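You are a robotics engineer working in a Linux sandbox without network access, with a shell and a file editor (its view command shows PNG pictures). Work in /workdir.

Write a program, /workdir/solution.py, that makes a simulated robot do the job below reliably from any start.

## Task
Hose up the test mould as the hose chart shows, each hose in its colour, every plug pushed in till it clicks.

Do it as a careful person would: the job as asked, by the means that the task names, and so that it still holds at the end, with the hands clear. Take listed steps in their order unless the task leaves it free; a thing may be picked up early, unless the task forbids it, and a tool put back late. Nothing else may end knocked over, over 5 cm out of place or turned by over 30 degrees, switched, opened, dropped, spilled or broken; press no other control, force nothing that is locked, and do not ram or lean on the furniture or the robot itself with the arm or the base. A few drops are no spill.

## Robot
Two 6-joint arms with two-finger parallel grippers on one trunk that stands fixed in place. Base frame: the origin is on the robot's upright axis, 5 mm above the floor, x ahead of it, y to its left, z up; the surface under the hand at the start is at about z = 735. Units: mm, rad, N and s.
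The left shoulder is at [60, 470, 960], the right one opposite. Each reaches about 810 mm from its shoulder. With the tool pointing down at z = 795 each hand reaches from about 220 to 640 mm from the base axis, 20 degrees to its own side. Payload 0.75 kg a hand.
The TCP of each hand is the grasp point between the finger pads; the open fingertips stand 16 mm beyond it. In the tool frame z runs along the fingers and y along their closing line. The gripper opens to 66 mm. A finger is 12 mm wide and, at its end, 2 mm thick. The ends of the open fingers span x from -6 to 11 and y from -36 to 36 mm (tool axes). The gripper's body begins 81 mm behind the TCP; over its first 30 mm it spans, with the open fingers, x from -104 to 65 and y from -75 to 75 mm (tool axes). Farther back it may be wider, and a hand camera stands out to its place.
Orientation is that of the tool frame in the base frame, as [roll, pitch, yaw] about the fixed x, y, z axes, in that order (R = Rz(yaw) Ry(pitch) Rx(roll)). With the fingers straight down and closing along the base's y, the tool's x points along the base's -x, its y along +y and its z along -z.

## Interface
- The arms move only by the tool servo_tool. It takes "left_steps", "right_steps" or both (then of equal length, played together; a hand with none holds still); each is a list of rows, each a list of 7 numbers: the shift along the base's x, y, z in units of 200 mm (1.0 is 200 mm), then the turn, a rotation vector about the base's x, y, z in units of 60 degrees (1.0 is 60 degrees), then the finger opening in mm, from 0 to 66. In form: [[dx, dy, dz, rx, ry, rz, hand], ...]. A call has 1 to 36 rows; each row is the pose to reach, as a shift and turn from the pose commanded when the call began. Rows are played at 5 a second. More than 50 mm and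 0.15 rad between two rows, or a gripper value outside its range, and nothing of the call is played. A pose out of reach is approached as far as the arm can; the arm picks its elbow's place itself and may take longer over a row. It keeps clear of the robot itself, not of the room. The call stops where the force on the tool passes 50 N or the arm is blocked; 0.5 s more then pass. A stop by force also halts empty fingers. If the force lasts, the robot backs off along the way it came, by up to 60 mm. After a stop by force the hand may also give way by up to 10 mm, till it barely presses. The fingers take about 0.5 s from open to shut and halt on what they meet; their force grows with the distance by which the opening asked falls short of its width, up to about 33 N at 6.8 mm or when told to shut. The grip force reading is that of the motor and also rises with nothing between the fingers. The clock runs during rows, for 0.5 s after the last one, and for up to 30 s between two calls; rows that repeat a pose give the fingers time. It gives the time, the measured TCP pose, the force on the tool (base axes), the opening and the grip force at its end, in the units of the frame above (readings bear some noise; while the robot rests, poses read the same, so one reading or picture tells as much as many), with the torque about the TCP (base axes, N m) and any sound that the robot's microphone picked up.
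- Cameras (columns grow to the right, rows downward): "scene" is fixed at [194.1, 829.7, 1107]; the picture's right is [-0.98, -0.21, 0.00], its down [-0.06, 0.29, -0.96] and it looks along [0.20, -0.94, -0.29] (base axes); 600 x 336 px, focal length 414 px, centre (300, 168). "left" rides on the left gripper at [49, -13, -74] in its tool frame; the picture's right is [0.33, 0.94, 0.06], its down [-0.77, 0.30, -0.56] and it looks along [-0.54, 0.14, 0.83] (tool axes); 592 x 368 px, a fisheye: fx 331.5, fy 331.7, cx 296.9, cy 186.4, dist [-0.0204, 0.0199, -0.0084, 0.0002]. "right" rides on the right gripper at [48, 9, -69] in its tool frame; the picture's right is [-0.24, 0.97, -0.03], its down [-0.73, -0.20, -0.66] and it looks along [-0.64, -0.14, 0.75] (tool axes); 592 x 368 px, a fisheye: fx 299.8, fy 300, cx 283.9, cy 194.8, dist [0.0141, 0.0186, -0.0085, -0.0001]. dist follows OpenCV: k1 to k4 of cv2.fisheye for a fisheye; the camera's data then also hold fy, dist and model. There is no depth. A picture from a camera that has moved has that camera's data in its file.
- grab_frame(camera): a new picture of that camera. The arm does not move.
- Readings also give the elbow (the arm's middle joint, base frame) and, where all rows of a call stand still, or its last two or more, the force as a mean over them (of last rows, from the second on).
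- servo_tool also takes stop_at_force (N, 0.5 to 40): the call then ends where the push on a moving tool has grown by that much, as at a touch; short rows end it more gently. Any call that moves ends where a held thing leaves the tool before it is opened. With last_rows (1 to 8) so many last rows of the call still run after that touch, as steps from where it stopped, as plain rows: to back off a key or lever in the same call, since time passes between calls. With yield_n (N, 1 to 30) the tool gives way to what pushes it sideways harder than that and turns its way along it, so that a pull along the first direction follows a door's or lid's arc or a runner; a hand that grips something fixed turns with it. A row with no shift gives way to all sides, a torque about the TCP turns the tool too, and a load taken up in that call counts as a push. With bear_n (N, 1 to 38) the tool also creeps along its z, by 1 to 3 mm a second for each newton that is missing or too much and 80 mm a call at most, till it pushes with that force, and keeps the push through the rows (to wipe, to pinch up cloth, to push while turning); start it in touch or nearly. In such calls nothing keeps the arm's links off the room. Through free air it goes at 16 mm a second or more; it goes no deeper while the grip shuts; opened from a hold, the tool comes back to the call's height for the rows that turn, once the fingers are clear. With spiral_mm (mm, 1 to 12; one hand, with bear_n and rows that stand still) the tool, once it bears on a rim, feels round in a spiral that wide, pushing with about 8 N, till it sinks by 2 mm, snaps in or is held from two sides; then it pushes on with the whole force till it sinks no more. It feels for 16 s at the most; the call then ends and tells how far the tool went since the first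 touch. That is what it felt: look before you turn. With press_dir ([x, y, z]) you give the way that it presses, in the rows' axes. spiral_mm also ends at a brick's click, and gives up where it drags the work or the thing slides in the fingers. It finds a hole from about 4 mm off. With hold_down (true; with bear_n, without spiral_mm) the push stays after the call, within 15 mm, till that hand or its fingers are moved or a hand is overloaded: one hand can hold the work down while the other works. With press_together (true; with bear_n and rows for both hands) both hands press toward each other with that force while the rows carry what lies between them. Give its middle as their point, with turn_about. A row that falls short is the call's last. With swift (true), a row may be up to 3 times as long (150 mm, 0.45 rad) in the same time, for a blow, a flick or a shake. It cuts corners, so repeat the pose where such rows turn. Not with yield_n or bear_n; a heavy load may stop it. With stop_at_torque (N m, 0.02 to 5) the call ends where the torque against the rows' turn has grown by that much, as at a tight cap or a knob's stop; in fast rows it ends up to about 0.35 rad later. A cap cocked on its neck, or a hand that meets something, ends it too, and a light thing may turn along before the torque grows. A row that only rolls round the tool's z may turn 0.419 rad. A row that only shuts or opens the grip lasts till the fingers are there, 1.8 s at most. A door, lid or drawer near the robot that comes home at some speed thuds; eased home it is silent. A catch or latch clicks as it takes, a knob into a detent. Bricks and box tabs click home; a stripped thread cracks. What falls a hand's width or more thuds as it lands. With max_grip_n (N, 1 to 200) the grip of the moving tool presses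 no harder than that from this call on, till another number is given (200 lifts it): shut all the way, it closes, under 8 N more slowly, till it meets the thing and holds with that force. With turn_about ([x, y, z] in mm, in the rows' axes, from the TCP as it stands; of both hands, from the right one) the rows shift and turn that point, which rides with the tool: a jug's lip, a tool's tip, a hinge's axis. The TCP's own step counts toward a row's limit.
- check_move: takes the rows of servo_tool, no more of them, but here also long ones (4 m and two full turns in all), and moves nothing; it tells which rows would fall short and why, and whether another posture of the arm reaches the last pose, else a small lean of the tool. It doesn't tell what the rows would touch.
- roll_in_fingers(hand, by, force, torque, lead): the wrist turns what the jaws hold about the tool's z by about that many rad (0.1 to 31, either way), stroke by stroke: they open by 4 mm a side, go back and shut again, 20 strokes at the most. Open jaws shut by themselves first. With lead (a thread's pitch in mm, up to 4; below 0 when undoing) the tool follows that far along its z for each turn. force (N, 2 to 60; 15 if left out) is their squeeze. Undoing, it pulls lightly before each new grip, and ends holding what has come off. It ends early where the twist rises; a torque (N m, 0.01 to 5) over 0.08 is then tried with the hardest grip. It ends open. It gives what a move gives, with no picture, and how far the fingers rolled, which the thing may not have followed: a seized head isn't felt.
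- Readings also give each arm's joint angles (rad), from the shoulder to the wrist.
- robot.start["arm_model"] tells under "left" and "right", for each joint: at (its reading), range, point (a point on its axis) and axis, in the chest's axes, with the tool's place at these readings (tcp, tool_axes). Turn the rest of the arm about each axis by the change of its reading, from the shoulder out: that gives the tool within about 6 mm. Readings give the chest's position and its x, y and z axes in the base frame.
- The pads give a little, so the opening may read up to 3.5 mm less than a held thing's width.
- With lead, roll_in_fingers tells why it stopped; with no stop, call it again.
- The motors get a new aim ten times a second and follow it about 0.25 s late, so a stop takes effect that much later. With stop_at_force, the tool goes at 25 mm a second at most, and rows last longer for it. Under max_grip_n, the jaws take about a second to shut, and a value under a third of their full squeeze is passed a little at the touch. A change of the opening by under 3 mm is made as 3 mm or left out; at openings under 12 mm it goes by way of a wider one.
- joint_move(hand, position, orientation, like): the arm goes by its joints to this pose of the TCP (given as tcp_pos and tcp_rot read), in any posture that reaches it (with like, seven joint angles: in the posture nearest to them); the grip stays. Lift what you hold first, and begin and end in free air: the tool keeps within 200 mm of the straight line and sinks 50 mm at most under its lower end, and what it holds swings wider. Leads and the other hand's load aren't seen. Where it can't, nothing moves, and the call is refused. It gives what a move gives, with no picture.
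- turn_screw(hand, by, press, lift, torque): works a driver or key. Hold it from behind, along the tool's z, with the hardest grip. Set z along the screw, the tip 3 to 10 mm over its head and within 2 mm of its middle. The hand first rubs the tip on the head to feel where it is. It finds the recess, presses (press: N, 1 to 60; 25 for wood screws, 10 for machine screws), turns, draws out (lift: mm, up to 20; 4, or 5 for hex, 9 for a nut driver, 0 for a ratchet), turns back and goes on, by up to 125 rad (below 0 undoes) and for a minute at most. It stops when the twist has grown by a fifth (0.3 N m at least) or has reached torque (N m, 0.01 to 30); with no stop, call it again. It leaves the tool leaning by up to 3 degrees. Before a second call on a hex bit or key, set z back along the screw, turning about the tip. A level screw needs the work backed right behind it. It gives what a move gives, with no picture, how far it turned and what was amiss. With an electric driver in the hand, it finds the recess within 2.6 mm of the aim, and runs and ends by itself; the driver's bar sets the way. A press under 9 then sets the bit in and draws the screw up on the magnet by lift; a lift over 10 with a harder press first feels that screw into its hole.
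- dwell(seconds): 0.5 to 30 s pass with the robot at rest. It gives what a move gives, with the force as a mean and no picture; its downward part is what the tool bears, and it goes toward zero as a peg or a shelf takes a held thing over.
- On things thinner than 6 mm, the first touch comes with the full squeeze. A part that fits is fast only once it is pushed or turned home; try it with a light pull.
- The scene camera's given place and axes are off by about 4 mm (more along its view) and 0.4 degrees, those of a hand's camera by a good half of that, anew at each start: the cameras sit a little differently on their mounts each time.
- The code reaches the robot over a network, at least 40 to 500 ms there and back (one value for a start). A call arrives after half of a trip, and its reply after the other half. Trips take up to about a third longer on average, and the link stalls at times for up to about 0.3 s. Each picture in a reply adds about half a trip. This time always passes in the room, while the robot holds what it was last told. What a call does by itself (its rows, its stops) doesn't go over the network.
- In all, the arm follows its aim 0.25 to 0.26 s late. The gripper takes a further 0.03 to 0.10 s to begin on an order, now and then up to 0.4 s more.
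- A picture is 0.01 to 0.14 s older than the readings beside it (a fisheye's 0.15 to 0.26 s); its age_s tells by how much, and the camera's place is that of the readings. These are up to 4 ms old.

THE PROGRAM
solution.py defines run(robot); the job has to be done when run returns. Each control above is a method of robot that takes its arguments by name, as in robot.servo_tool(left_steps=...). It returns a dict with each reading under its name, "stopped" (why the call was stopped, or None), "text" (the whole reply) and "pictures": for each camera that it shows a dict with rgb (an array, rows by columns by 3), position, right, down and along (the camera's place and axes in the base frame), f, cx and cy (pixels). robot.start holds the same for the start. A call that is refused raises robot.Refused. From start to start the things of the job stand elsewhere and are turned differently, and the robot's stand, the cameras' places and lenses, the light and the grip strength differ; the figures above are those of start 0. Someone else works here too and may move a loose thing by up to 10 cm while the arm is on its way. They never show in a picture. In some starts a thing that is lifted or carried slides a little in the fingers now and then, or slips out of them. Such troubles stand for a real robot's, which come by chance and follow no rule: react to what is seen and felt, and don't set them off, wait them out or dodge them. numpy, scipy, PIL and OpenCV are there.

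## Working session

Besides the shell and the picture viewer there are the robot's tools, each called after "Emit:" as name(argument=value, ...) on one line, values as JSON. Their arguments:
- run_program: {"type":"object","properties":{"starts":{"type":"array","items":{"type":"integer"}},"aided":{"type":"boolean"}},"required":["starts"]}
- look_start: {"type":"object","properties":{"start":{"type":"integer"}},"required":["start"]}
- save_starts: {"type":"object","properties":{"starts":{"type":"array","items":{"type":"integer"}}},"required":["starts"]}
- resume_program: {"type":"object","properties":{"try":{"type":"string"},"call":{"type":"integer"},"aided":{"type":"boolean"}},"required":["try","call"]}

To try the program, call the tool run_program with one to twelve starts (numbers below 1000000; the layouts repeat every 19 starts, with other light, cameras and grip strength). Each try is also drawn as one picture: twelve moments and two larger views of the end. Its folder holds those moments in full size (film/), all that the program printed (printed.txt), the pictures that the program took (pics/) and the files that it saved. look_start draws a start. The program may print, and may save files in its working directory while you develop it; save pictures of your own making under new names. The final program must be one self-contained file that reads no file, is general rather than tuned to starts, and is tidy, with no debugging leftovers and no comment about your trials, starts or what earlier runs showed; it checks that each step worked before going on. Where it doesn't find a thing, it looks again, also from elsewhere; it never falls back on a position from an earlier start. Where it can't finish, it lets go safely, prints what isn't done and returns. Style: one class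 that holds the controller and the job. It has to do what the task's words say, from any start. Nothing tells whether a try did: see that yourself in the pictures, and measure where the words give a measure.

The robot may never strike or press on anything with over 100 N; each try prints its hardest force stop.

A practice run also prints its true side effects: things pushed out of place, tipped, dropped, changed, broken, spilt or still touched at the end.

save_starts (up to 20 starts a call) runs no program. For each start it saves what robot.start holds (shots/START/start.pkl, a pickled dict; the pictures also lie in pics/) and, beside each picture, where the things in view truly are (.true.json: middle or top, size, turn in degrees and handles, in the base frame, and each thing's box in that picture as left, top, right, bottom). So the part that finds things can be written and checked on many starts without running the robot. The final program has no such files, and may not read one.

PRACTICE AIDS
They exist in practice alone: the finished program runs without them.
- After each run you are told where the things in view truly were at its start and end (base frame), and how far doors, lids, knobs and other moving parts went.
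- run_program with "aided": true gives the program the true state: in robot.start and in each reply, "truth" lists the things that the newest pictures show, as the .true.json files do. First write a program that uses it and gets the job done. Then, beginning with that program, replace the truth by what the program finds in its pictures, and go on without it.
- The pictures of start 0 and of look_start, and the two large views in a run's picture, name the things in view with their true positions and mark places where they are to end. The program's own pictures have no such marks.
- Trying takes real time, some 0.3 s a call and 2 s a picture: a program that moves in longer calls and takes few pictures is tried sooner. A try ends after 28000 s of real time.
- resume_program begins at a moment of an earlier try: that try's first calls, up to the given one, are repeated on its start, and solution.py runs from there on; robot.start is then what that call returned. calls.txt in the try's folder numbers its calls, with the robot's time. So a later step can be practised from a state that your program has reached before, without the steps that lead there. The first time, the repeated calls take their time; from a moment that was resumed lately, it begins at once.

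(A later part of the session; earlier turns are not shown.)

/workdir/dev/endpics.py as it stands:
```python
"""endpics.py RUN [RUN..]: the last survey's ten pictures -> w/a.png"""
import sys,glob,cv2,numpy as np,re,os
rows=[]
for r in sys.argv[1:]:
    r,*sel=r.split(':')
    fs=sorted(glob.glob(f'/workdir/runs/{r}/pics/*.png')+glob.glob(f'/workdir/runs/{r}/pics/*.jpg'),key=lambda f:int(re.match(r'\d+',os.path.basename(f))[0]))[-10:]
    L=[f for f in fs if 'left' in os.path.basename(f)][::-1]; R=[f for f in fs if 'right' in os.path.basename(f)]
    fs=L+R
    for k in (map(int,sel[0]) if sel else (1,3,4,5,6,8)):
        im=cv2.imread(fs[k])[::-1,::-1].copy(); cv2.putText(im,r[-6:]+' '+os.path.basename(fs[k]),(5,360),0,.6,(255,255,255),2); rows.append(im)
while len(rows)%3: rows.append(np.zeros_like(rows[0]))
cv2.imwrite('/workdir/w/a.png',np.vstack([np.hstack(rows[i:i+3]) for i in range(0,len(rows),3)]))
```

View /workdir/w/a.png

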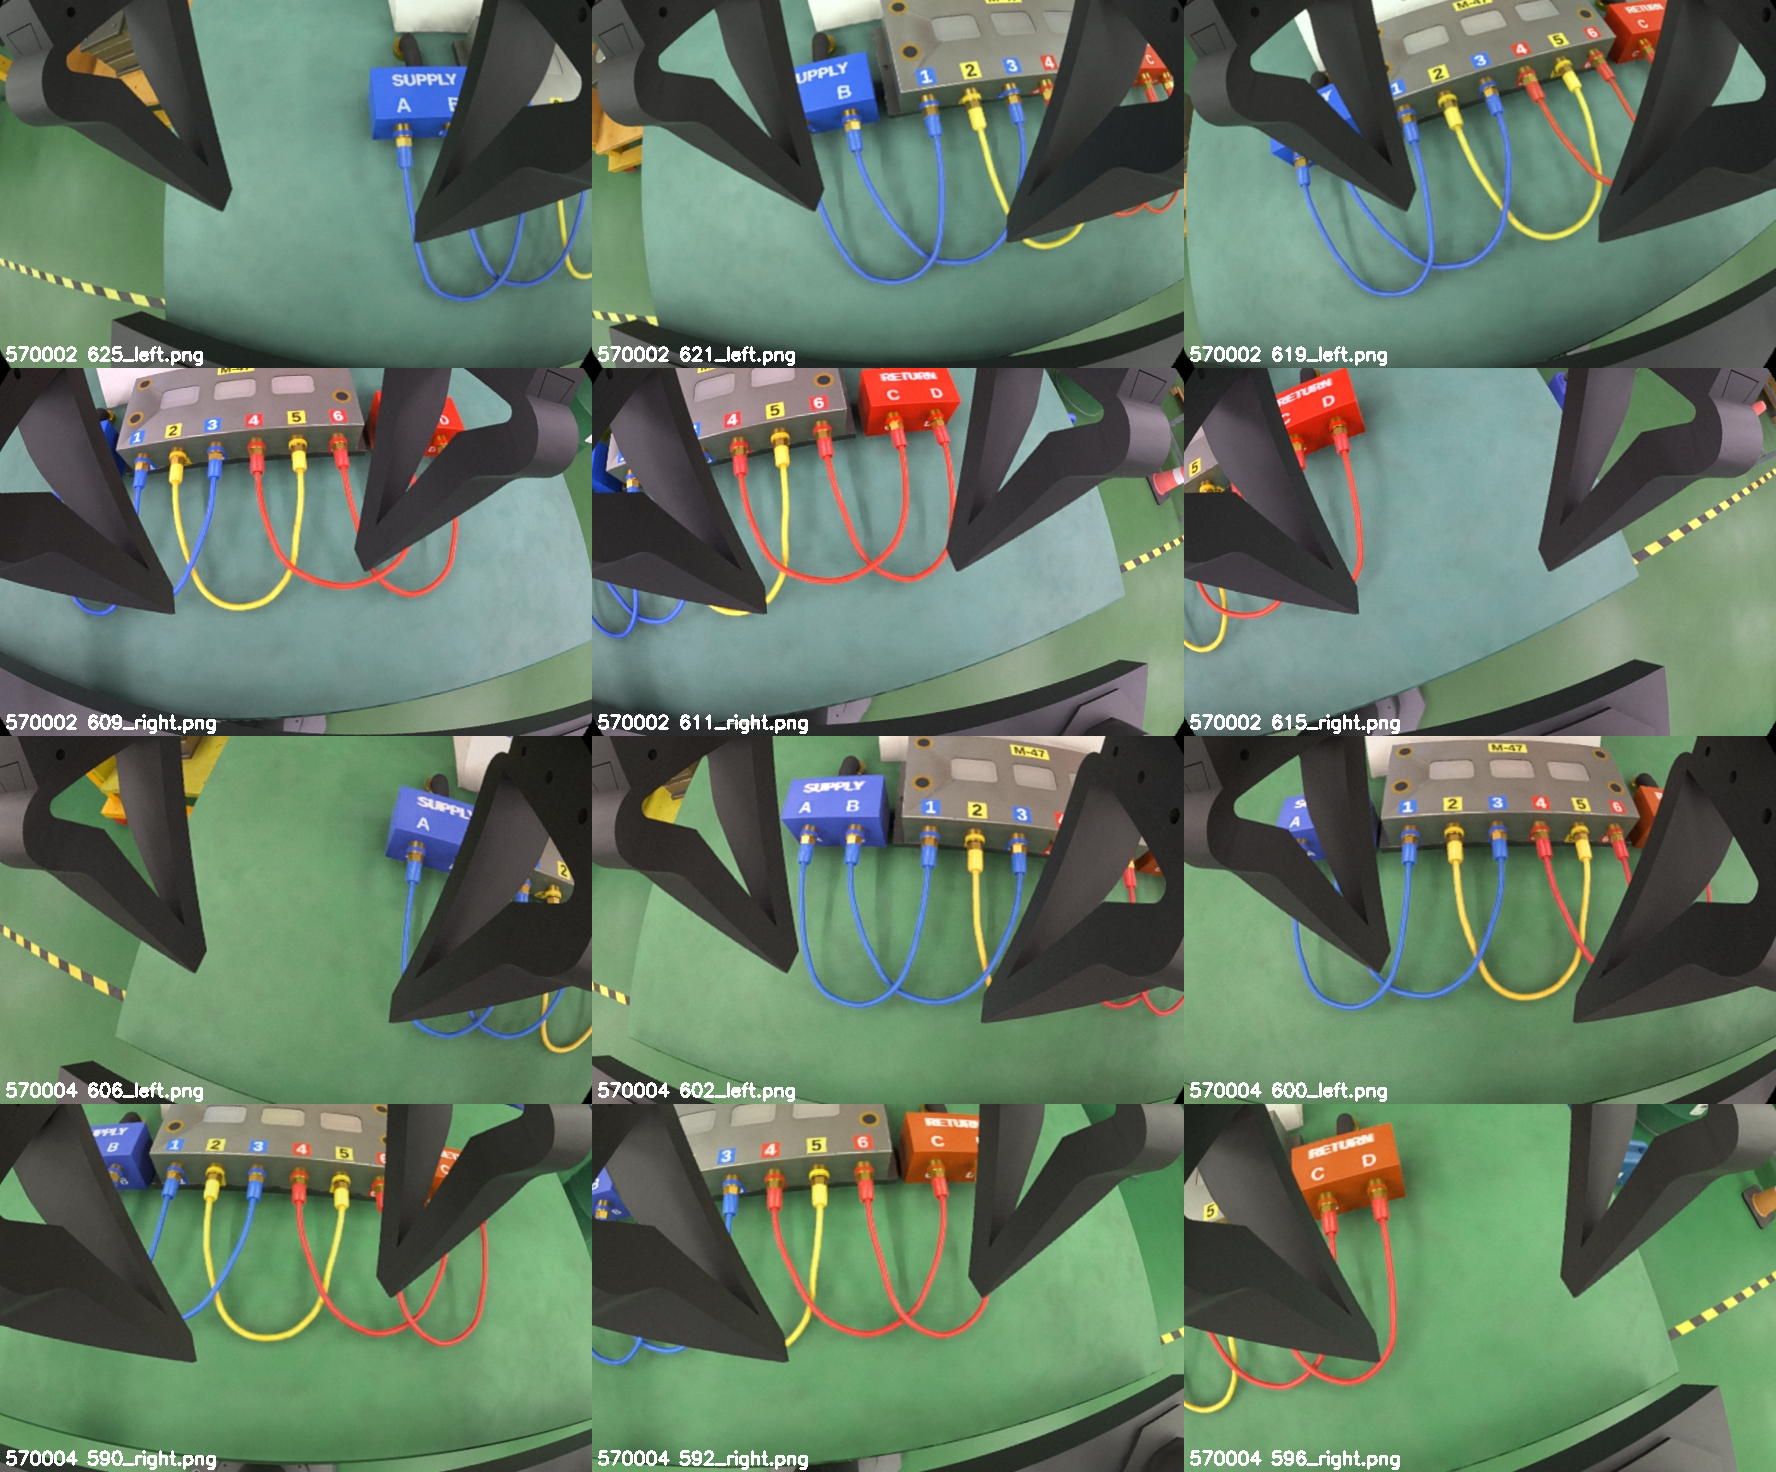

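Emit:
run_program(starts=[570006,570008,570009,570010,570011,570012])

```text
start 570006: the program ran to its end; ended at 1471 s after 690 calls; force stops 0; side effects: none; picture: runs/035_start570006/film.png
truly, at the start (base frame, mm): blue water hose middle [370.0, 288.0, 752.0]; blue hose plug middle [489.0, 306.0, 755.0], turned -105.0 degrees; blue hose plug middle [475.0, 218.0, 755.0], turned -108.0 degrees; blue water hose middle [374.0, 116.0, 752.0]; blue hose plug middle [495.0, 174.0, 755.0], turned -89.0 degrees; blue hose plug middle [480.0, 35.0, 755.0], turned -102.0 degrees; yellow water hose middle [397.0, -38.0, 755.0]; yellow hose plug middle [523.0, -35.0, 756.0], turned -114.0 degrees; yellow hose plug middle [482.0, -126.0, 755.0], turned -114.0 degrees; red water hose middle [275.0, -67.0, 752.0]; red hose plug middle [405.0, -76.0, 755.0], turned -119.0 degrees; red hose plug middle [336.0, -185.0, 755.0], turned -129.0 degrees; red water hose middle [426.0, -423.0, 752.0]; red hose plug middle [473.0, -317.0, 755.0], turned -57.0 degrees; red hose plug middle [522.0, -352.0, 755.0], turned -26.0 degrees
truly, at the end (base frame, mm): blue water hose middle [427.0, 114.0, 778.0]; blue hose plug middle [533.0, 202.0, 792.0], turned -87.0 degrees; blue hose plug middle [542.0, 44.0, 792.0], turned -87.0 degrees; blue water hose middle [434.0, 39.0, 780.0]; blue hose plug middle [536.0, 147.0, 792.0], turned -86.0 degrees; blue hose plug middle [548.0, -55.0, 792.0], turned -89.0 degrees; yellow water hose middle [438.0, -90.0, 780.0]; yellow hose plug middle [545.0, -6.0, 792.0], turned -85.0 degrees; yellow hose plug middle [553.0, -154.0, 792.0], turned -88.0 degrees; red water hose middle [449.0, -212.0, 778.0];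 red hose plug middle [551.0, -105.0, 792.0], turned -86.0 degrees; red hose plug middle [562.0, -307.0, 792.0], turned -87.0 degrees; red water hose middle [450.0, -290.0, 773.0]; red hose plug middle [556.0, -204.0, 792.0], turned -86.0 degrees

start 570008: the program ran to its end; ended at 1621 s after 766 calls; force stops 1, the hardest at 64 N; side effects: none; picture: runs/035_start570008/film.png
truly, at the start (base frame, mm): blue water hose middle [338.0, 326.0, 745.0]; blue hose plug middle [428.0, 249.0, 745.0], turned -153.0 degrees; blue hose plug middle [381.0, 217.0, 745.0], turned -137.0 degrees; blue water hose middle [406.0, 246.0, 741.0]; blue hose plug middle [524.0, 279.0, 744.0], turned -98.0 degrees; blue hose plug middle [514.0, 183.0, 744.0], turned -99.0 degrees; yellow water hose middle [430.0, 114.0, 741.0]; yellow hose plug middle [524.0, 13.0, 744.0], turned -161.0 degrees; yellow hose plug middle [366.0, -7.0, 744.0], turned 177.0 degrees; red water hose middle [295.0, -212.0, 741.0]; red hose plug middle [387.0, -128.0, 744.0], turned -73.0 degrees; red hose plug middle [421.0, -232.0, 744.0], turned -76.0 degrees; red water hose middle [407.0, -385.0, 741.0]; red hose plug middle [525.0, -350.0, 744.0], turned -95.0 degrees; red hose plug middle [516.0, -432.0, 744.0], turned -89.0 degrees
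truly, at the end (base frame, mm): blue water hose middle [448.0, 191.0, 769.0]; blue hose plug middle [545.0, 112.0, 779.0], turned -97.0 degrees; blue water hose middle [449.0, 158.0, 767.0]; blue hose plug middle [530.0, 21.0, 779.0], turned -102.0 degrees; yellow water hose middle [416.0, 14.0, 758.0]; yellow hose plug middle [516.0, -71.0, 778.0], turned -99.0 degrees; red water hose middle [403.0, -110.0, 763.0]; red hose plug middle [522.0, -26.0, 779.0], turned -96.0 degrees; red hose plug middle [492.0, -228.0, 778.0], turned -100.0 degrees; red water hose middle [389.0, -181.0, 762.0]; red hose plug middle [509.0, -117.0, 779.0], turned -98.0 degrees; red hose plug middle [484.0, -280.0, 779.0], turned -98.0 degrees

start 570009: the program ran to its end; ended at 1662 s after 824 calls; force stops 1, the hardest at 50 N; side effects: none; picture: runs/035_start570009/film.png
truly, at the start (base frame, mm): blue water hose middle [313.0, 287.0, 751.0]; blue hose plug middle [427.0, 254.0, 755.0], turned -126.0 degrees; blue hose plug middle [405.0, 223.0, 755.0], turned -103.0 degrees; blue water hose middle [401.0, 237.0, 756.0]; blue hose plug middle [516.0, 260.0, 755.0], turned -97.0 degrees; blue hose plug middle [503.0, 161.0, 755.0], turned -96.0 degrees; yellow water hose middle [351.0, 14.0, 751.0]; yellow hose plug middle [458.0, 89.0, 755.0], turned -72.0 degrees; yellow hose plug middle [472.0, -26.0, 755.0], turned -85.0 degrees; red water hose middle [281.0, -245.0, 751.0]; red hose plug middle [325.0, -111.0, 755.0], turned -43.0 degrees; red hose plug middle [423.0, -257.0, 755.0], turned -71.0 degrees; red water hose middle [356.0, -391.0, 751.0]; red hose plug middle [490.0, -344.0, 755.0], turned -95.0 degrees; red hose plug middle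 [436.0, -506.0, 755.0], turned -121.0 degrees
truly, at the end (base frame, mm): blue water hose middle [421.0, 127.0, 779.0]; blue hose plug middle [543.0, 211.0, 791.0], turned -98.0 degrees; blue hose plug middle [512.0, 11.0, 791.0], turned -100.0 degrees; blue water hose middle [434.0, 210.0, 775.0]; blue hose plug middle [527.0, 109.0, 791.0], turned -99.0 degrees; yellow water hose middle [399.0, 5.0, 772.0]; yellow hose plug middle [520.0, 60.0, 791.0], turned -99.0 degrees; yellow hose plug middle [497.0, -87.0, 792.0], turned -99.0 degrees; red water hose middle [383.0, -120.0, 777.0]; red hose plug middle [505.0, -38.0, 792.0], turned -98.0 degrees; red hose plug middle [474.0, -238.0, 791.0], turned -101.0 degrees; red water hose middle [367.0, -197.0, 777.0]; red hose plug middle [490.0, -136.0, 792.0], turned -98.0 degrees; red hose plug middle [465.0, -293.0, 791.0], turned -99.0 degrees

start 570010: the program ran to its end; ended at 1810 s after 952 calls; force stops 5, the hardest at 56 N; side effects: none; picture: runs/035_start570010/film.png
truly, at the start (base frame, mm): blue water hose middle [332.0, 234.0, 751.0]; blue hose plug middle [456.0, 251.0, 754.0], turned -106.0 degrees; blue hose plug middle [434.0, 165.0, 754.0], turned -100.0 degrees; blue water hose middle [354.0, -20.0, 753.0]; blue hose plug middle [446.0, 67.0, 754.0], turned -68.0 degrees; blue hose plug middle [478.0, -23.0, 755.0], turned -68.0 degrees; yellow water hose middle [353.0, -68.0, 763.0]; yellow hose plug middle [484.0, -77.0, 755.0], turned -118.0 degrees; yellow hose plug middle [415.0, -184.0, 755.0], turned -128.0 degrees; red water hose middle [344.0, -130.0, 754.0]; red hose plug middle [464.0, -159.0, 755.0], turned -128.0 degrees; red hose plug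 middle [409.0, -242.0, 754.0], turned -128.0 degrees; red water hose middle [310.0, -483.0, 751.0]; red hose plug middle [417.0, -401.0, 754.0], turned -77.0 degrees; red hose plug middle [432.0, -541.0, 754.0], turned -93.0 degrees
truly, at the end (base frame, mm): blue water hose middle [433.0, 93.0, 776.0]; blue hose plug middle [559.0, 146.0, 792.0], turned -102.0 degrees; blue hose plug middle [525.0, -7.0, 792.0], turned -104.0 degrees; blue water hose middle [419.0, 13.0, 772.0]; blue hose plug middle [546.0, 90.0, 792.0], turned -101.0 degrees; blue hose plug middle [503.0, -105.0, 792.0], turned -104.0 degrees; yellow water hose middle [432.0, -105.0, 785.0]; yellow hose plug middle [513.0, -56.0, 792.0], turned -102.0 degrees; yellow hose plug middle [482.0, -205.0, 792.0], turned -102.0 degrees; red water hose middle [365.0, -234.0, 774.0]; red hose plug middle [493.0, -156.0, 792.0], turned -100.0 degrees; red hose plug middle [449.0, -351.0, 792.0], turned -104.0 degrees; red water hose middle [345.0, -307.0, 776.0]; red hose plug middle [471.0, -255.0, 792.0], turned -101.0 degrees; red hose plug middle [437.0, -407.0, 792.0], turned -103.0 degrees

start 570011: the program ran to its end; ended at 1426 s after 698 calls; force stops 0; side effects: none; picture: runs/035_start570011/film.png
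truly, at the start (base frame, mm): blue water hose middle [461.0, 336.0, 739.0]; blue hose plug middle [577.0, 331.0, 742.0], turned -114.0 degrees; blue hose plug middle [568.0, 291.0, 742.0], turned -91.0 degrees; blue water hose middle [268.0, 52.0, 739.0]; blue hose plug middle [389.0, 37.0, 742.0], turned -121.0 degrees; blue hose plug middle [348.0, -43.0, 742.0], turned -117.0 degrees; yellow water hose middle [357.0, -138.0, 742.0]; yellow hose plug middle [438.0, -46.0, 743.0], turned -67.0 degrees; yellow hose plug middle [482.0, -135.0, 742.0], turned -67.0 degrees; red water hose middle [284.0, -255.0, 742.0]; red hose plug middle [375.0, -166.0, 742.0], turned -65.0 degrees; red hose plug middle [408.0, -266.0, 743.0], turned -70.0 degrees; red water hose middle [350.0, -304.0, 740.0]; red hose plug middle [462.0, -233.0, 742.0], turned -81.0 degrees; red hose plug middle [465.0, -377.0, 742.0], turned -103.0 degrees
truly, at the end (base frame, mm): blue water hose middle [429.0, 130.0, 762.0]; blue hose plug middle [541.0, 209.0, 778.0], turned -91.0 degrees; blue hose plug middle [538.0, 48.0, 778.0], turned -92.0 degrees; blue water hose middle [433.0, 55.0, 759.0]; blue hose plug middle [537.0, -49.0, 778.0], turned -91.0 degrees; yellow water hose middle [425.0, -74.0, 772.0]; yellow hose plug middle [538.0, -1.0, 778.0], turned -90.0 degrees; yellow hose plug middle [536.0, -145.0, 778.0], turned -92.0 degrees; red water hose middle [428.0, -202.0, 768.0]; red hose plug middle [537.0, -97.0, 778.0], turned -89.0 degrees; red hose plug middle [534.0, -301.0, 778.0], turned -91.0 degrees; red water hose middle [438.0, -279.0, 772.0]; red hose plug middle [535.0, -193.0, 778.0], turned -92.0 degrees; red hose plug middle [532.0, -355.0, 777.0], turned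 -90.0 degrees

start 570012: the program ran to its end; ended at 1169 s after 614 calls; force stops 0; side effects: none; picture: runs/035_start570012/film.png
truly, at the start (base frame, mm): blue water hose middle [315.0, 405.0, 736.0]; blue hose plug middle [407.0, 487.0, 739.0], turned -72.0 degrees; blue hose plug middle [438.0, 411.0, 739.0], turned -63.0 degrees; blue water hose middle [316.0, 186.0, 736.0]; blue hose plug middle [412.0, 108.0, 739.0], turned -144.0 degrees; blue hose plug middle [340.0, 64.0, 739.0], turned -148.0 degrees; yellow water hose middle [326.0, -105.0, 738.0]; yellow hose plug middle [409.0, -3.0, 740.0], turned -63.0 degrees; yellow hose plug middle [456.0, -117.0, 739.0], turned -71.0 degrees; red water hose middle [357.0, -39.0, 736.0]; red hose plug middle [467.0, 17.0, 739.0], turned -87.0 degrees; red hose plug middle [477.0, -64.0, 739.0], turned -78.0 degrees; red water hose middle [313.0, -239.0, 736.0]; red hose plug middle [421.0, -167.0, 739.0], turned -79.0 degrees; red hose plug middle [435.0, -274.0, 739.0], turned -82.0 degrees
truly, at the end (base frame, mm): blue water hose middle [382.0, 274.0, 763.0]; blue hose plug middle [493.0, 355.0, 778.0], turned -88.0 degrees; blue hose plug middle [496.0, 201.0, 778.0], turned -89.0 degrees; blue water hose middle [389.0, 197.0, 758.0]; blue hose plug middle [494.0, 296.0, 778.0], turned -87.0 degrees; blue hose plug middle [499.0, 97.0, 778.0], turned -90.0 degrees; yellow water hose middle [387.0, 69.0, 760.0]; yellow hose plug middle [498.0, 149.0, 778.0], turned -88.0 degrees; yellow hose plug middle [501.0, -7.0, 778.0], turned -90.0 degrees; red water hose middle [391.0, -57.0, 765.0]; red hose plug middle [503.0, -154.0, 778.0], turned -91.0 degrees; red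 water hose middle [390.0, -138.0, 763.0]; red hose plug middle [501.0, -59.0, 778.0], turned -87.0 degrees; red hose plug middle [505.0, -213.0, 778.0], turned -88.0 degrees
```

```bash
cd /workdir; wc -c runs/035_*/printed.txt | head -6; python3 dev/endpics.py 035_start570008:123 035_start570010:456 035_start570006:8 035_start570009:2 035_start570011:3 035_start570012:45
```

```text
0 runs/035_start570006/printed.txt
0 runs/035_start570008/printed.txt
0 runs/035_start570009/printed.txt
0 runs/035_start570010/printed.txt
0 runs/035_start570011/printed.txt
0 runs/035_start570012/printed.txt
```

View /workdir/w/a.png

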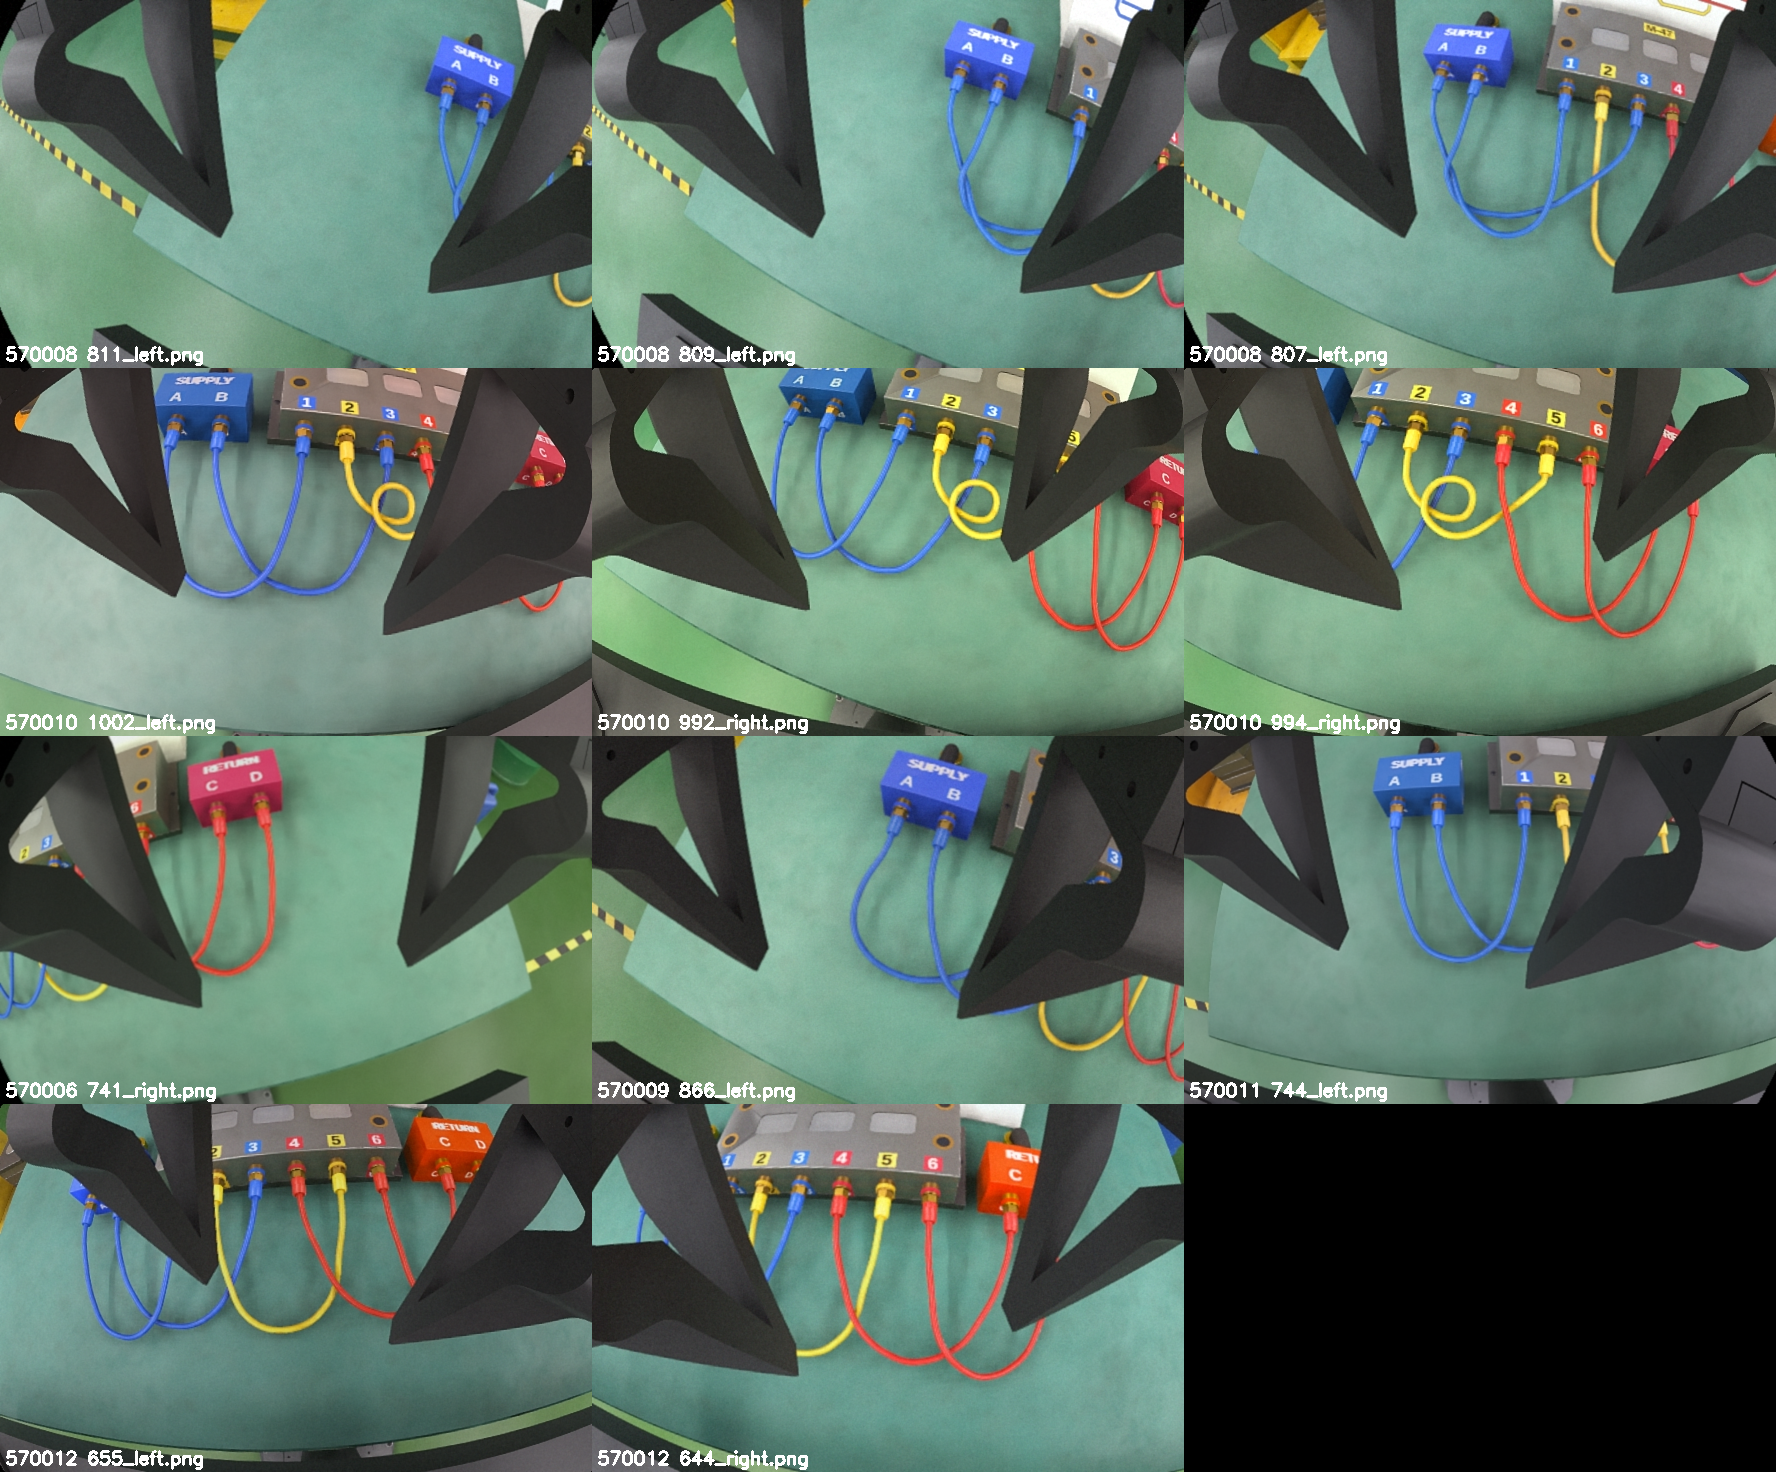

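```bash
cd /workdir && ls runs/035_start570008/pics | grep -v json | sort -n | tail -12 | tr '\n' ' '; ls runs/035_start570008/film; python3 - <<'E'
import cv2,numpy as np
d='runs/035_start570008/pics/'
o=[]
for f,(x,y) in (('809_left.png',(330,60)),('807_left.png',(215,55))):
    im=cv2.imread(d+f)[::-1,::-1]
    o.append(cv2.resize(im[y:y+200,x:x+170],None,fx=5,fy=5,interpolation=cv2.INTER_LANCZOS4))
cv2.imwrite('w/b.png',np.hstack(o))
E
```

```text
776_left.png 789_left.png 805_left.png 807_left.png 809_left.png 811_left.png 813_left.png 815_right.png 817_right.png 819_right.png 821_right.png 823_right.png 00_0s.png
01_41s.png
02_92s.png
03_153s.png
04_254s.png
05_366s.png
06_569s.png
07_783s.png
08_975s.png
09_1138s.png
10_1411s.png
11_1621s.png
```

View /workdir/w/b.png

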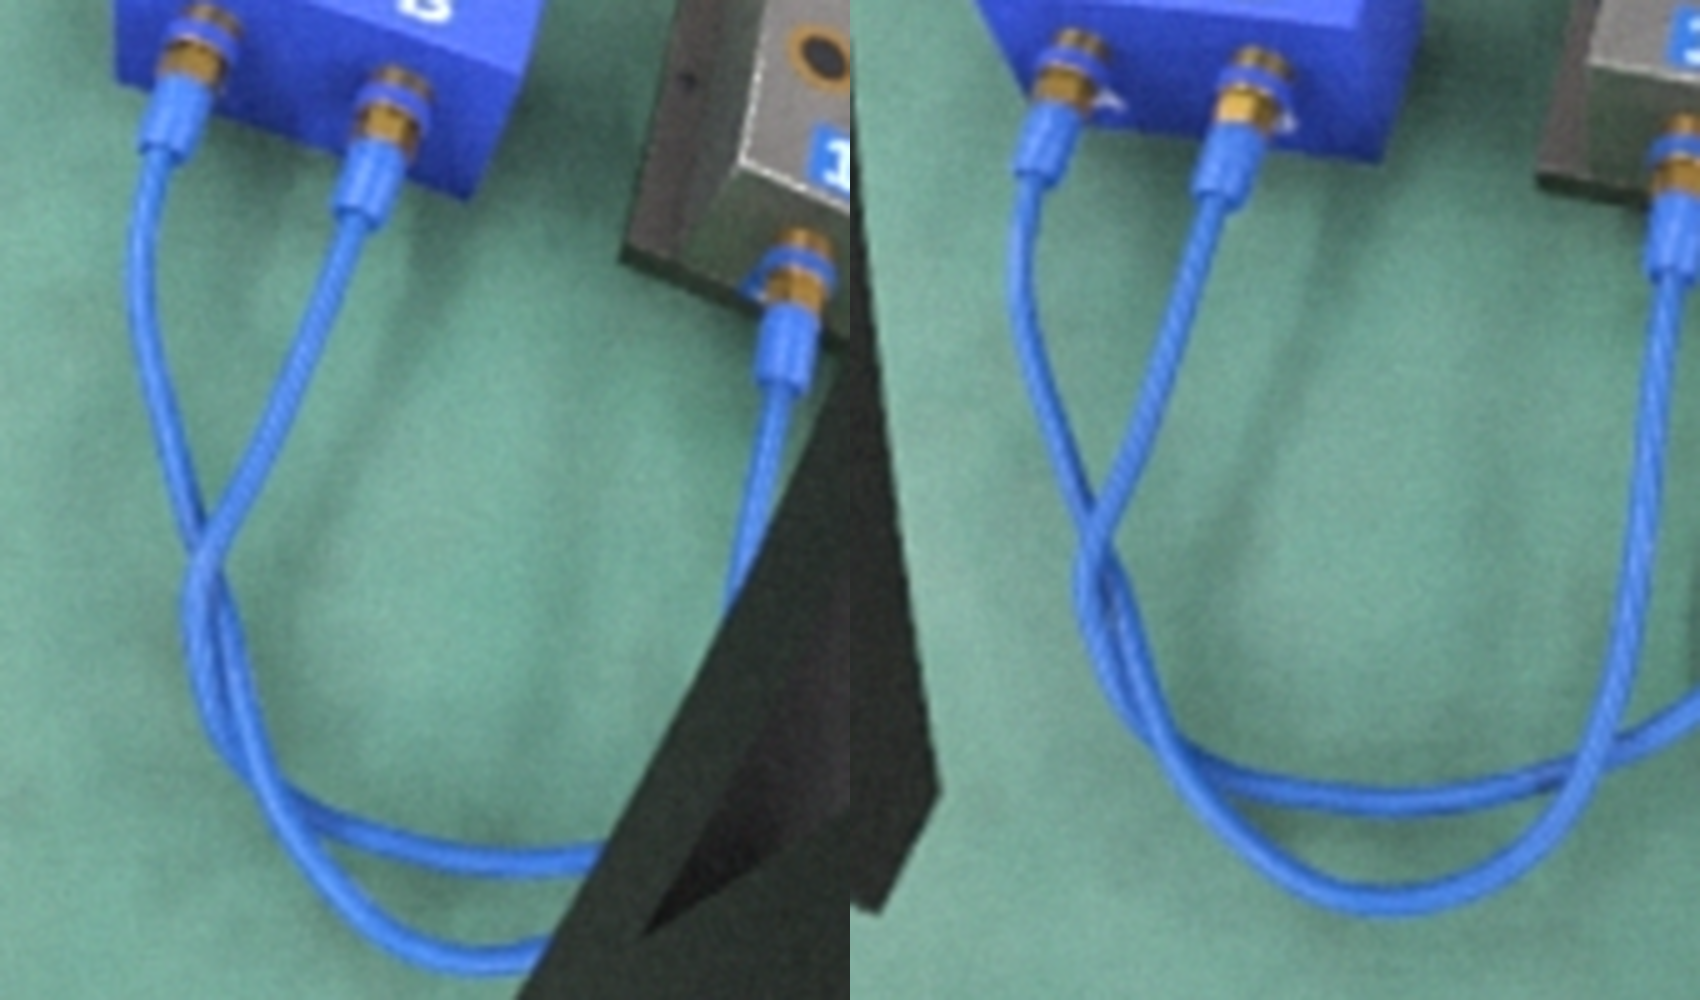

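```bash
cd /workdir; cmp solution.py w/final_v2.py && echo same
```

```text
same
```

Emit:
run_program(starts=[570013,570014,570015,570016,570017,570018])

```text
start 570013: the program ran to its end; ended at 1234 s after 621 calls; force stops 0; side effects: none; picture: runs/036_start570013/film.png
truly, at the start (base frame, mm): blue water hose middle [457.0, 328.0, 753.0]; blue hose plug middle [567.0, 408.0, 756.0], turned -79.0 degrees; blue hose plug middle [573.0, 257.0, 756.0], turned -96.0 degrees; blue water hose middle [375.0, 121.0, 753.0]; blue hose plug middle [488.0, 176.0, 756.0], turned -87.0 degrees; blue hose plug middle [492.0, 76.0, 756.0], turned -87.0 degrees; yellow water hose middle [355.0, -100.0, 757.0]; yellow hose plug middle [489.0, -93.0, 757.0], turned -114.0 degrees; yellow hose plug middle [416.0, -223.0, 756.0], turned -130.0 degrees; red water hose middle [272.0, -26.0, 753.0]; red hose plug middle [377.0, -66.0, 756.0], turned -131.0 degrees; red hose plug middle [367.0, -91.0, 756.0], turned -106.0 degrees; red water hose middle [291.0, -434.0, 753.0]; red hose plug middle [397.0, -368.0, 756.0], turned -82.0 degrees; red hose plug middle [412.0, -467.0, 756.0], turned -82.0 degrees
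truly, at the end (base frame, mm): blue water hose middle [449.0, 154.0, 775.0]; blue hose plug middle [571.0, 217.0, 792.0], turned -99.0 degrees; blue hose plug middle [546.0, 58.0, 792.0], turned -100.0 degrees; blue water hose middle [441.0, 79.0, 775.0]; blue hose plug middle [562.0, 163.0, 792.0], turned -98.0 degrees; blue hose plug middle [530.0, -37.0, 792.0], turned -101.0 degrees; yellow water hose middle [415.0, -44.0, 780.0]; yellow hose plug middle [538.0, 10.0, 792.0], turned -98.0 degrees; yellow hose plug middle [515.0, -133.0, 792.0], turned -99.0 degrees; red water hose middle [403.0, -171.0, 773.0]; red hose plug middle [523.0, -86.0, 792.0], turned -98.0 degrees; red hose plug middle [492.0, -287.0, 792.0], turned -99.0 degrees; red water hose middle [386.0, -244.0, 776.0]; red hose plug middle [508.0, -181.0, 792.0], turned -98.0 degrees; red hose plug middle [483.0, -340.0, 792.0], turned -98.0 degrees

start 570014: the program ran to its end; ended at 1158 s after 575 calls; force stops 1, the hardest at 58 N; side effects: none; picture: runs/036_start570014/film.png
truly, at the start (base frame, mm): blue water hose middle [279.0, 484.0, 754.0]; blue hose plug middle [396.0, 501.0, 758.0], turned -106.0 degrees; blue hose plug middle [386.0, 408.0, 758.0], turned -115.0 degrees; blue water hose middle [274.0, 233.0, 754.0]; blue hose plug middle [383.0, 280.0, 758.0], turned -88.0 degrees; blue hose plug middle [393.0, 233.0, 758.0], turned -68.0 degrees; yellow water hose middle [293.0, 71.0, 754.0]; yellow hose plug middle [408.0, 136.0, 758.0], turned -83.0 degrees; yellow hose plug middle [409.0, 9.0, 758.0], turned -96.0 degrees; red water hose middle [297.0, -164.0, 754.0]; red hose plug middle [399.0, -97.0, 758.0], turned -80.0 degrees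; red hose plug middle [417.0, -160.0, 758.0], turned -65.0 degrees; red water hose middle [269.0, -274.0, 754.0]; red hose plug middle [384.0, -249.0, 758.0], turned -99.0 degrees; red hose plug middle [384.0, -290.0, 758.0], turned -76.0 degrees
truly, at the end (base frame, mm): blue water hose middle [333.0, 282.0, 780.0]; blue hose plug middle [449.0, 359.0, 797.0], turned -93.0 degrees; blue hose plug middle [444.0, 206.0, 797.0], turned -93.0 degrees; blue water hose middle [335.0, 205.0, 781.0]; blue hose plug middle [448.0, 300.0, 797.0], turned -91.0 degrees; blue hose plug middle [440.0, 101.0, 797.0], turned -93.0 degrees; yellow water hose middle [327.0, 78.0, 776.0]; yellow hose plug middle [442.0, 153.0, 797.0], turned -92.0 degrees; yellow hose plug middle [436.0, -4.0, 797.0], turned -93.0 degrees; red water hose middle [326.0, -46.0, 782.0]; red hose plug middle [438.0, 48.0, 797.0], turned -91.0 degrees; red hose plug middle [431.0, -151.0, 797.0], turned -93.0 degrees; red water hose middle [318.0, -127.0, 783.0]; red hose plug middle [434.0, -57.0, 797.0], turned -92.0 degrees; red hose plug middle [428.0, -210.0, 798.0], turned -94.0 degrees; hose chart middle [719.0, 68.0, 884.0], turned -93.0 degrees

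start 570015: the program ran to its end; ended at 1236 s after 619 calls; force stops 0; side effects: none; picture: runs/036_start570015/film.png
truly, at the start (base frame, mm): blue water hose middle [373.0, 255.0, 754.0]; blue hose plug middle [451.0, 354.0, 758.0], turned -61.0 degrees; blue hose plug middle [498.0, 266.0, 758.0], turned -61.0 degrees; blue water hose middle [270.0, 186.0, 760.0]; blue hose plug middle [391.0, 250.0, 758.0], turned -87.0 degrees; blue hose plug middle [375.0, 102.0, 758.0], turned -102.0 degrees; yellow water hose middle [357.0, 121.0, 754.0]; yellow hose plug middle [470.0, 177.0, 758.0], turned -87.0 degrees; yellow hose plug middle [475.0, 77.0, 758.0], turned -87.0 degrees; red water hose middle [313.0, -153.0, 759.0]; red hose plug middle [302.0, -22.0, 758.0], turned -20.0 degrees; red hose plug middle [429.0, -82.0, 758.0], turned -36.0 degrees; red water hose middle [347.0, -208.0, 754.0]; red hose plug middle [462.0, -157.0, 758.0], turned -90.0 degrees; red hose plug middle [463.0, -257.0, 758.0], turned -90.0 degrees
truly, at the end (base frame, mm): blue water hose middle [409.0, 202.0, 775.0]; blue hose plug middle [514.0, 289.0, 794.0], turned -85.0 degrees; blue hose plug middle [524.0, 131.0, 794.0], turned -87.0 degrees; blue water hose middle [418.0, 124.0, 782.0]; blue hose plug middle [518.0, 234.0, 794.0], turned -85.0 degrees; blue hose plug middle [532.0, 32.0, 794.0], turned -86.0 degrees; yellow water hose middle [422.0, 0.0, 779.0]; yellow hose plug middle [528.0, 81.0, 794.0], turned -85.0 degrees; yellow hose plug middle [539.0, -66.0, 794.0], turned -87.0 degrees; red water hose middle [436.0, -125.0, 778.0]; red hose plug middle [536.0, -17.0, 794.0], turned -85.0 degrees; red hose plug middle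 [550.0, -219.0, 794.0], turned -88.0 degrees; red water hose middle [438.0, -203.0, 775.0]; red hose plug middle [543.0, -115.0, 794.0], turned -86.0 degrees; red hose plug middle [554.0, -274.0, 794.0], turned -86.0 degrees

start 570016: the program ran to its end; ended at 1255 s after 609 calls; force stops 0; side effects: none; picture: runs/036_start570016/film.png
truly, at the start (base frame, mm): blue water hose middle [406.0, 310.0, 744.0]; blue hose plug middle [528.0, 300.0, 747.0], turned -115.0 degrees; blue hose plug middle [501.0, 241.0, 747.0], turned -104.0 degrees; blue water hose middle [373.0, 55.0, 744.0]; blue hose plug middle [489.0, 98.0, 747.0], turned -90.0 degrees; blue hose plug middle [485.0, 37.0, 747.0], turned -73.0 degrees; yellow water hose middle [324.0, -74.0, 744.0]; yellow hose plug middle [450.0, -115.0, 747.0], turned -129.0 degrees; yellow hose plug middle [381.0, -174.0, 747.0], turned -120.0 degrees; red water hose middle [321.0, -194.0, 747.0]; red hose plug middle [447.0, -144.0, 748.0], turned -97.0 degrees; red hose plug middle [420.0, -277.0, 747.0], turned -95.0 degrees; red water hose middle [320.0, -355.0, 744.0]; red hose plug middle [435.0, -351.0, 747.0], turned -123.0 degrees; red hose plug middle [419.0, -445.0, 747.0], turned -112.0 degrees
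truly, at the end (base frame, mm): blue water hose middle [412.0, 115.0, 770.0]; blue hose plug middle [535.0, 176.0, 784.0], turned -99.0 degrees; blue hose plug middle [510.0, 20.0, 784.0], turned -100.0 degrees; blue water hose middle [404.0, 38.0, 770.0]; blue hose plug middle [527.0, 120.0, 784.0], turned -98.0 degrees; blue hose plug middle [495.0, -79.0, 785.0], turned -100.0 degrees; yellow water hose middle [381.0, -85.0, 764.0]; yellow hose plug middle [503.0, -30.0, 785.0], turned -99.0 degrees; yellow hose plug middle [478.0, -178.0, 784.0], turned -100.0 degrees; red water hose middle [364.0, -210.0, 769.0]; red hose plug middle [486.0, -129.0, 785.0], turned -99.0 degrees; red hose plug middle [453.0, -328.0, 784.0], turned -100.0 degrees; red water hose middle [347.0, -289.0, 769.0]; red hose plug middle [470.0, -227.0, 784.0], turned -99.0 degrees; red hose plug middle [445.0, -383.0, 785.0], turned -100.0 degrees

start 570017: the program ran to its end; ended at 1441 s after 642 calls; force stops 0; side effects: none; picture: runs/036_start570017/film.png
truly, at the start (base frame, mm): blue water hose middle [359.0, 386.0, 753.0]; blue hose plug middle [496.0, 374.0, 757.0], turned -118.0 degrees; blue hose plug middle [404.0, 256.0, 757.0], turned -139.0 degrees; blue water hose middle [262.0, 79.0, 755.0]; blue hose plug middle [405.0, 113.0, 757.0], turned -99.0 degrees; blue hose plug middle [325.0, -51.0, 758.0], turned -129.0 degrees; yellow water hose middle [355.0, -27.0, 753.0]; yellow hose plug middle [452.0, 56.0, 757.0], turned -72.0 degrees; yellow hose plug middle [482.0, -39.0, 757.0], turned -72.0 degrees; red water hose middle [353.0, -176.0, 756.0]; red hose plug middle [454.0, -102.0, 757.0], turned -75.0 degrees; red hose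 plug middle [475.0, -176.0, 758.0], turned -67.0 degrees; red water hose middle [335.0, -265.0, 758.0]; red hose plug middle [447.0, -287.0, 759.0], turned -116.0 degrees; red hose plug middle [416.0, -355.0, 757.0], turned -120.0 degrees
truly, at the end (base frame, mm): blue water hose middle [386.0, 189.0, 780.0]; blue hose plug middle [500.0, 264.0, 797.0], turned -90.0 degrees; blue hose plug middle [500.0, 114.0, 797.0], turned -91.0 degrees; blue water hose middle [390.0, 103.0, 780.0]; blue hose plug middle [500.0, 203.0, 797.0], turned -89.0 degrees; blue hose plug middle [500.0, 6.0, 797.0], turned -92.0 degrees; yellow water hose middle [387.0, -19.0, 775.0]; yellow hose plug middle [499.0, 59.0, 797.0], turned -89.0 degrees; yellow hose plug middle [499.0, -102.0, 797.0], turned -90.0 degrees; red water hose middle [402.0, -127.0, 781.0]; red hose plug middle [500.0, -48.0, 797.0], turned -90.0 degrees; red hose plug middle [499.0, -245.0, 797.0], turned -92.0 degrees; red water hose middle [393.0, -217.0, 787.0]; red hose plug middle [500.0, -156.0, 797.0], turned -89.0 degrees; red hose plug middle [499.0, -306.0, 797.0], turned -90.0 degrees

start 570018: the program ran to its end; ended at 1197 s after 593 calls; force stops 0; side effects: none; picture: runs/036_start570018/film.png
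truly, at the start (base frame, mm): blue water hose middle [340.0, 298.0, 751.0]; blue hose plug middle [415.0, 402.0, 754.0], turned -60.0 degrees; blue hose plug middle [469.0, 302.0, 754.0], turned -65.0 degrees; blue water hose middle [284.0, 90.0, 753.0]; blue hose plug middle [388.0, 159.0, 754.0], turned -80.0 degrees; blue hose plug middle [408.0, 63.0, 754.0], turned -80.0 degrees; yellow water hose middle [286.0, 68.0, 753.0]; yellow hose plug middle [392.0, 133.0, 754.0], turned -81.0 degrees; yellow hose plug middle [407.0, 43.0, 755.0], turned -79.0 degrees; red water hose middle [318.0, -29.0, 751.0]; red hose plug middle [451.0, -5.0, 754.0], turned -117.0 degrees; red hose plug middle [406.0, -105.0, 754.0], turned -122.0 degrees; red water hose middle [352.0, -247.0, 751.0]; red hose plug middle [453.0, -173.0, 754.0], turned -78.0 degrees; red hose plug middle [478.0, -272.0, 754.0], turned -78.0 degrees
truly, at the end (base frame, mm): blue water hose middle [394.0, 273.0, 773.0]; blue hose plug middle [502.0, 357.0, 791.0], turned -86.0 degrees; blue hose plug middle [509.0, 201.0, 791.0], turned -88.0 degrees; blue water hose middle [401.0, 196.0, 779.0]; blue hose plug middle [504.0, 301.0, 791.0], turned -85.0 degrees; blue hose plug middle [516.0, 101.0, 792.0], turned -89.0 degrees; yellow water hose middle [406.0, 67.0, 774.0]; yellow hose plug middle [513.0, 150.0, 792.0], turned -87.0 degrees; yellow hose plug middle [522.0, -1.0, 791.0], turned -87.0 degrees; red water hose middle [421.0, -72.0, 773.0]; red hose plug middle [519.0, 49.0, 791.0], turned -86.0 degrees; red hose plug middle [529.0, -151.0, 792.0], turned -89.0 degrees; red water hose middle [417.0, -136.0, 774.0]; red hose plug middle [524.0, -51.0, 791.0], turned -85.0 degrees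; red hose plug middle [533.0, -208.0, 792.0], turned -87.0 degrees
```

```bash
cd /workdir; cmp solution.py w/final_v2.py && cmp solution.py runs/036_start570018/solution.py && cmp solution.py runs/034_start570000/solution.py && echo "solution.py = tested v2"; cat runs/03[456]_*/printed.txt | wc -c
```

```text
solution.py = tested v2
0
```

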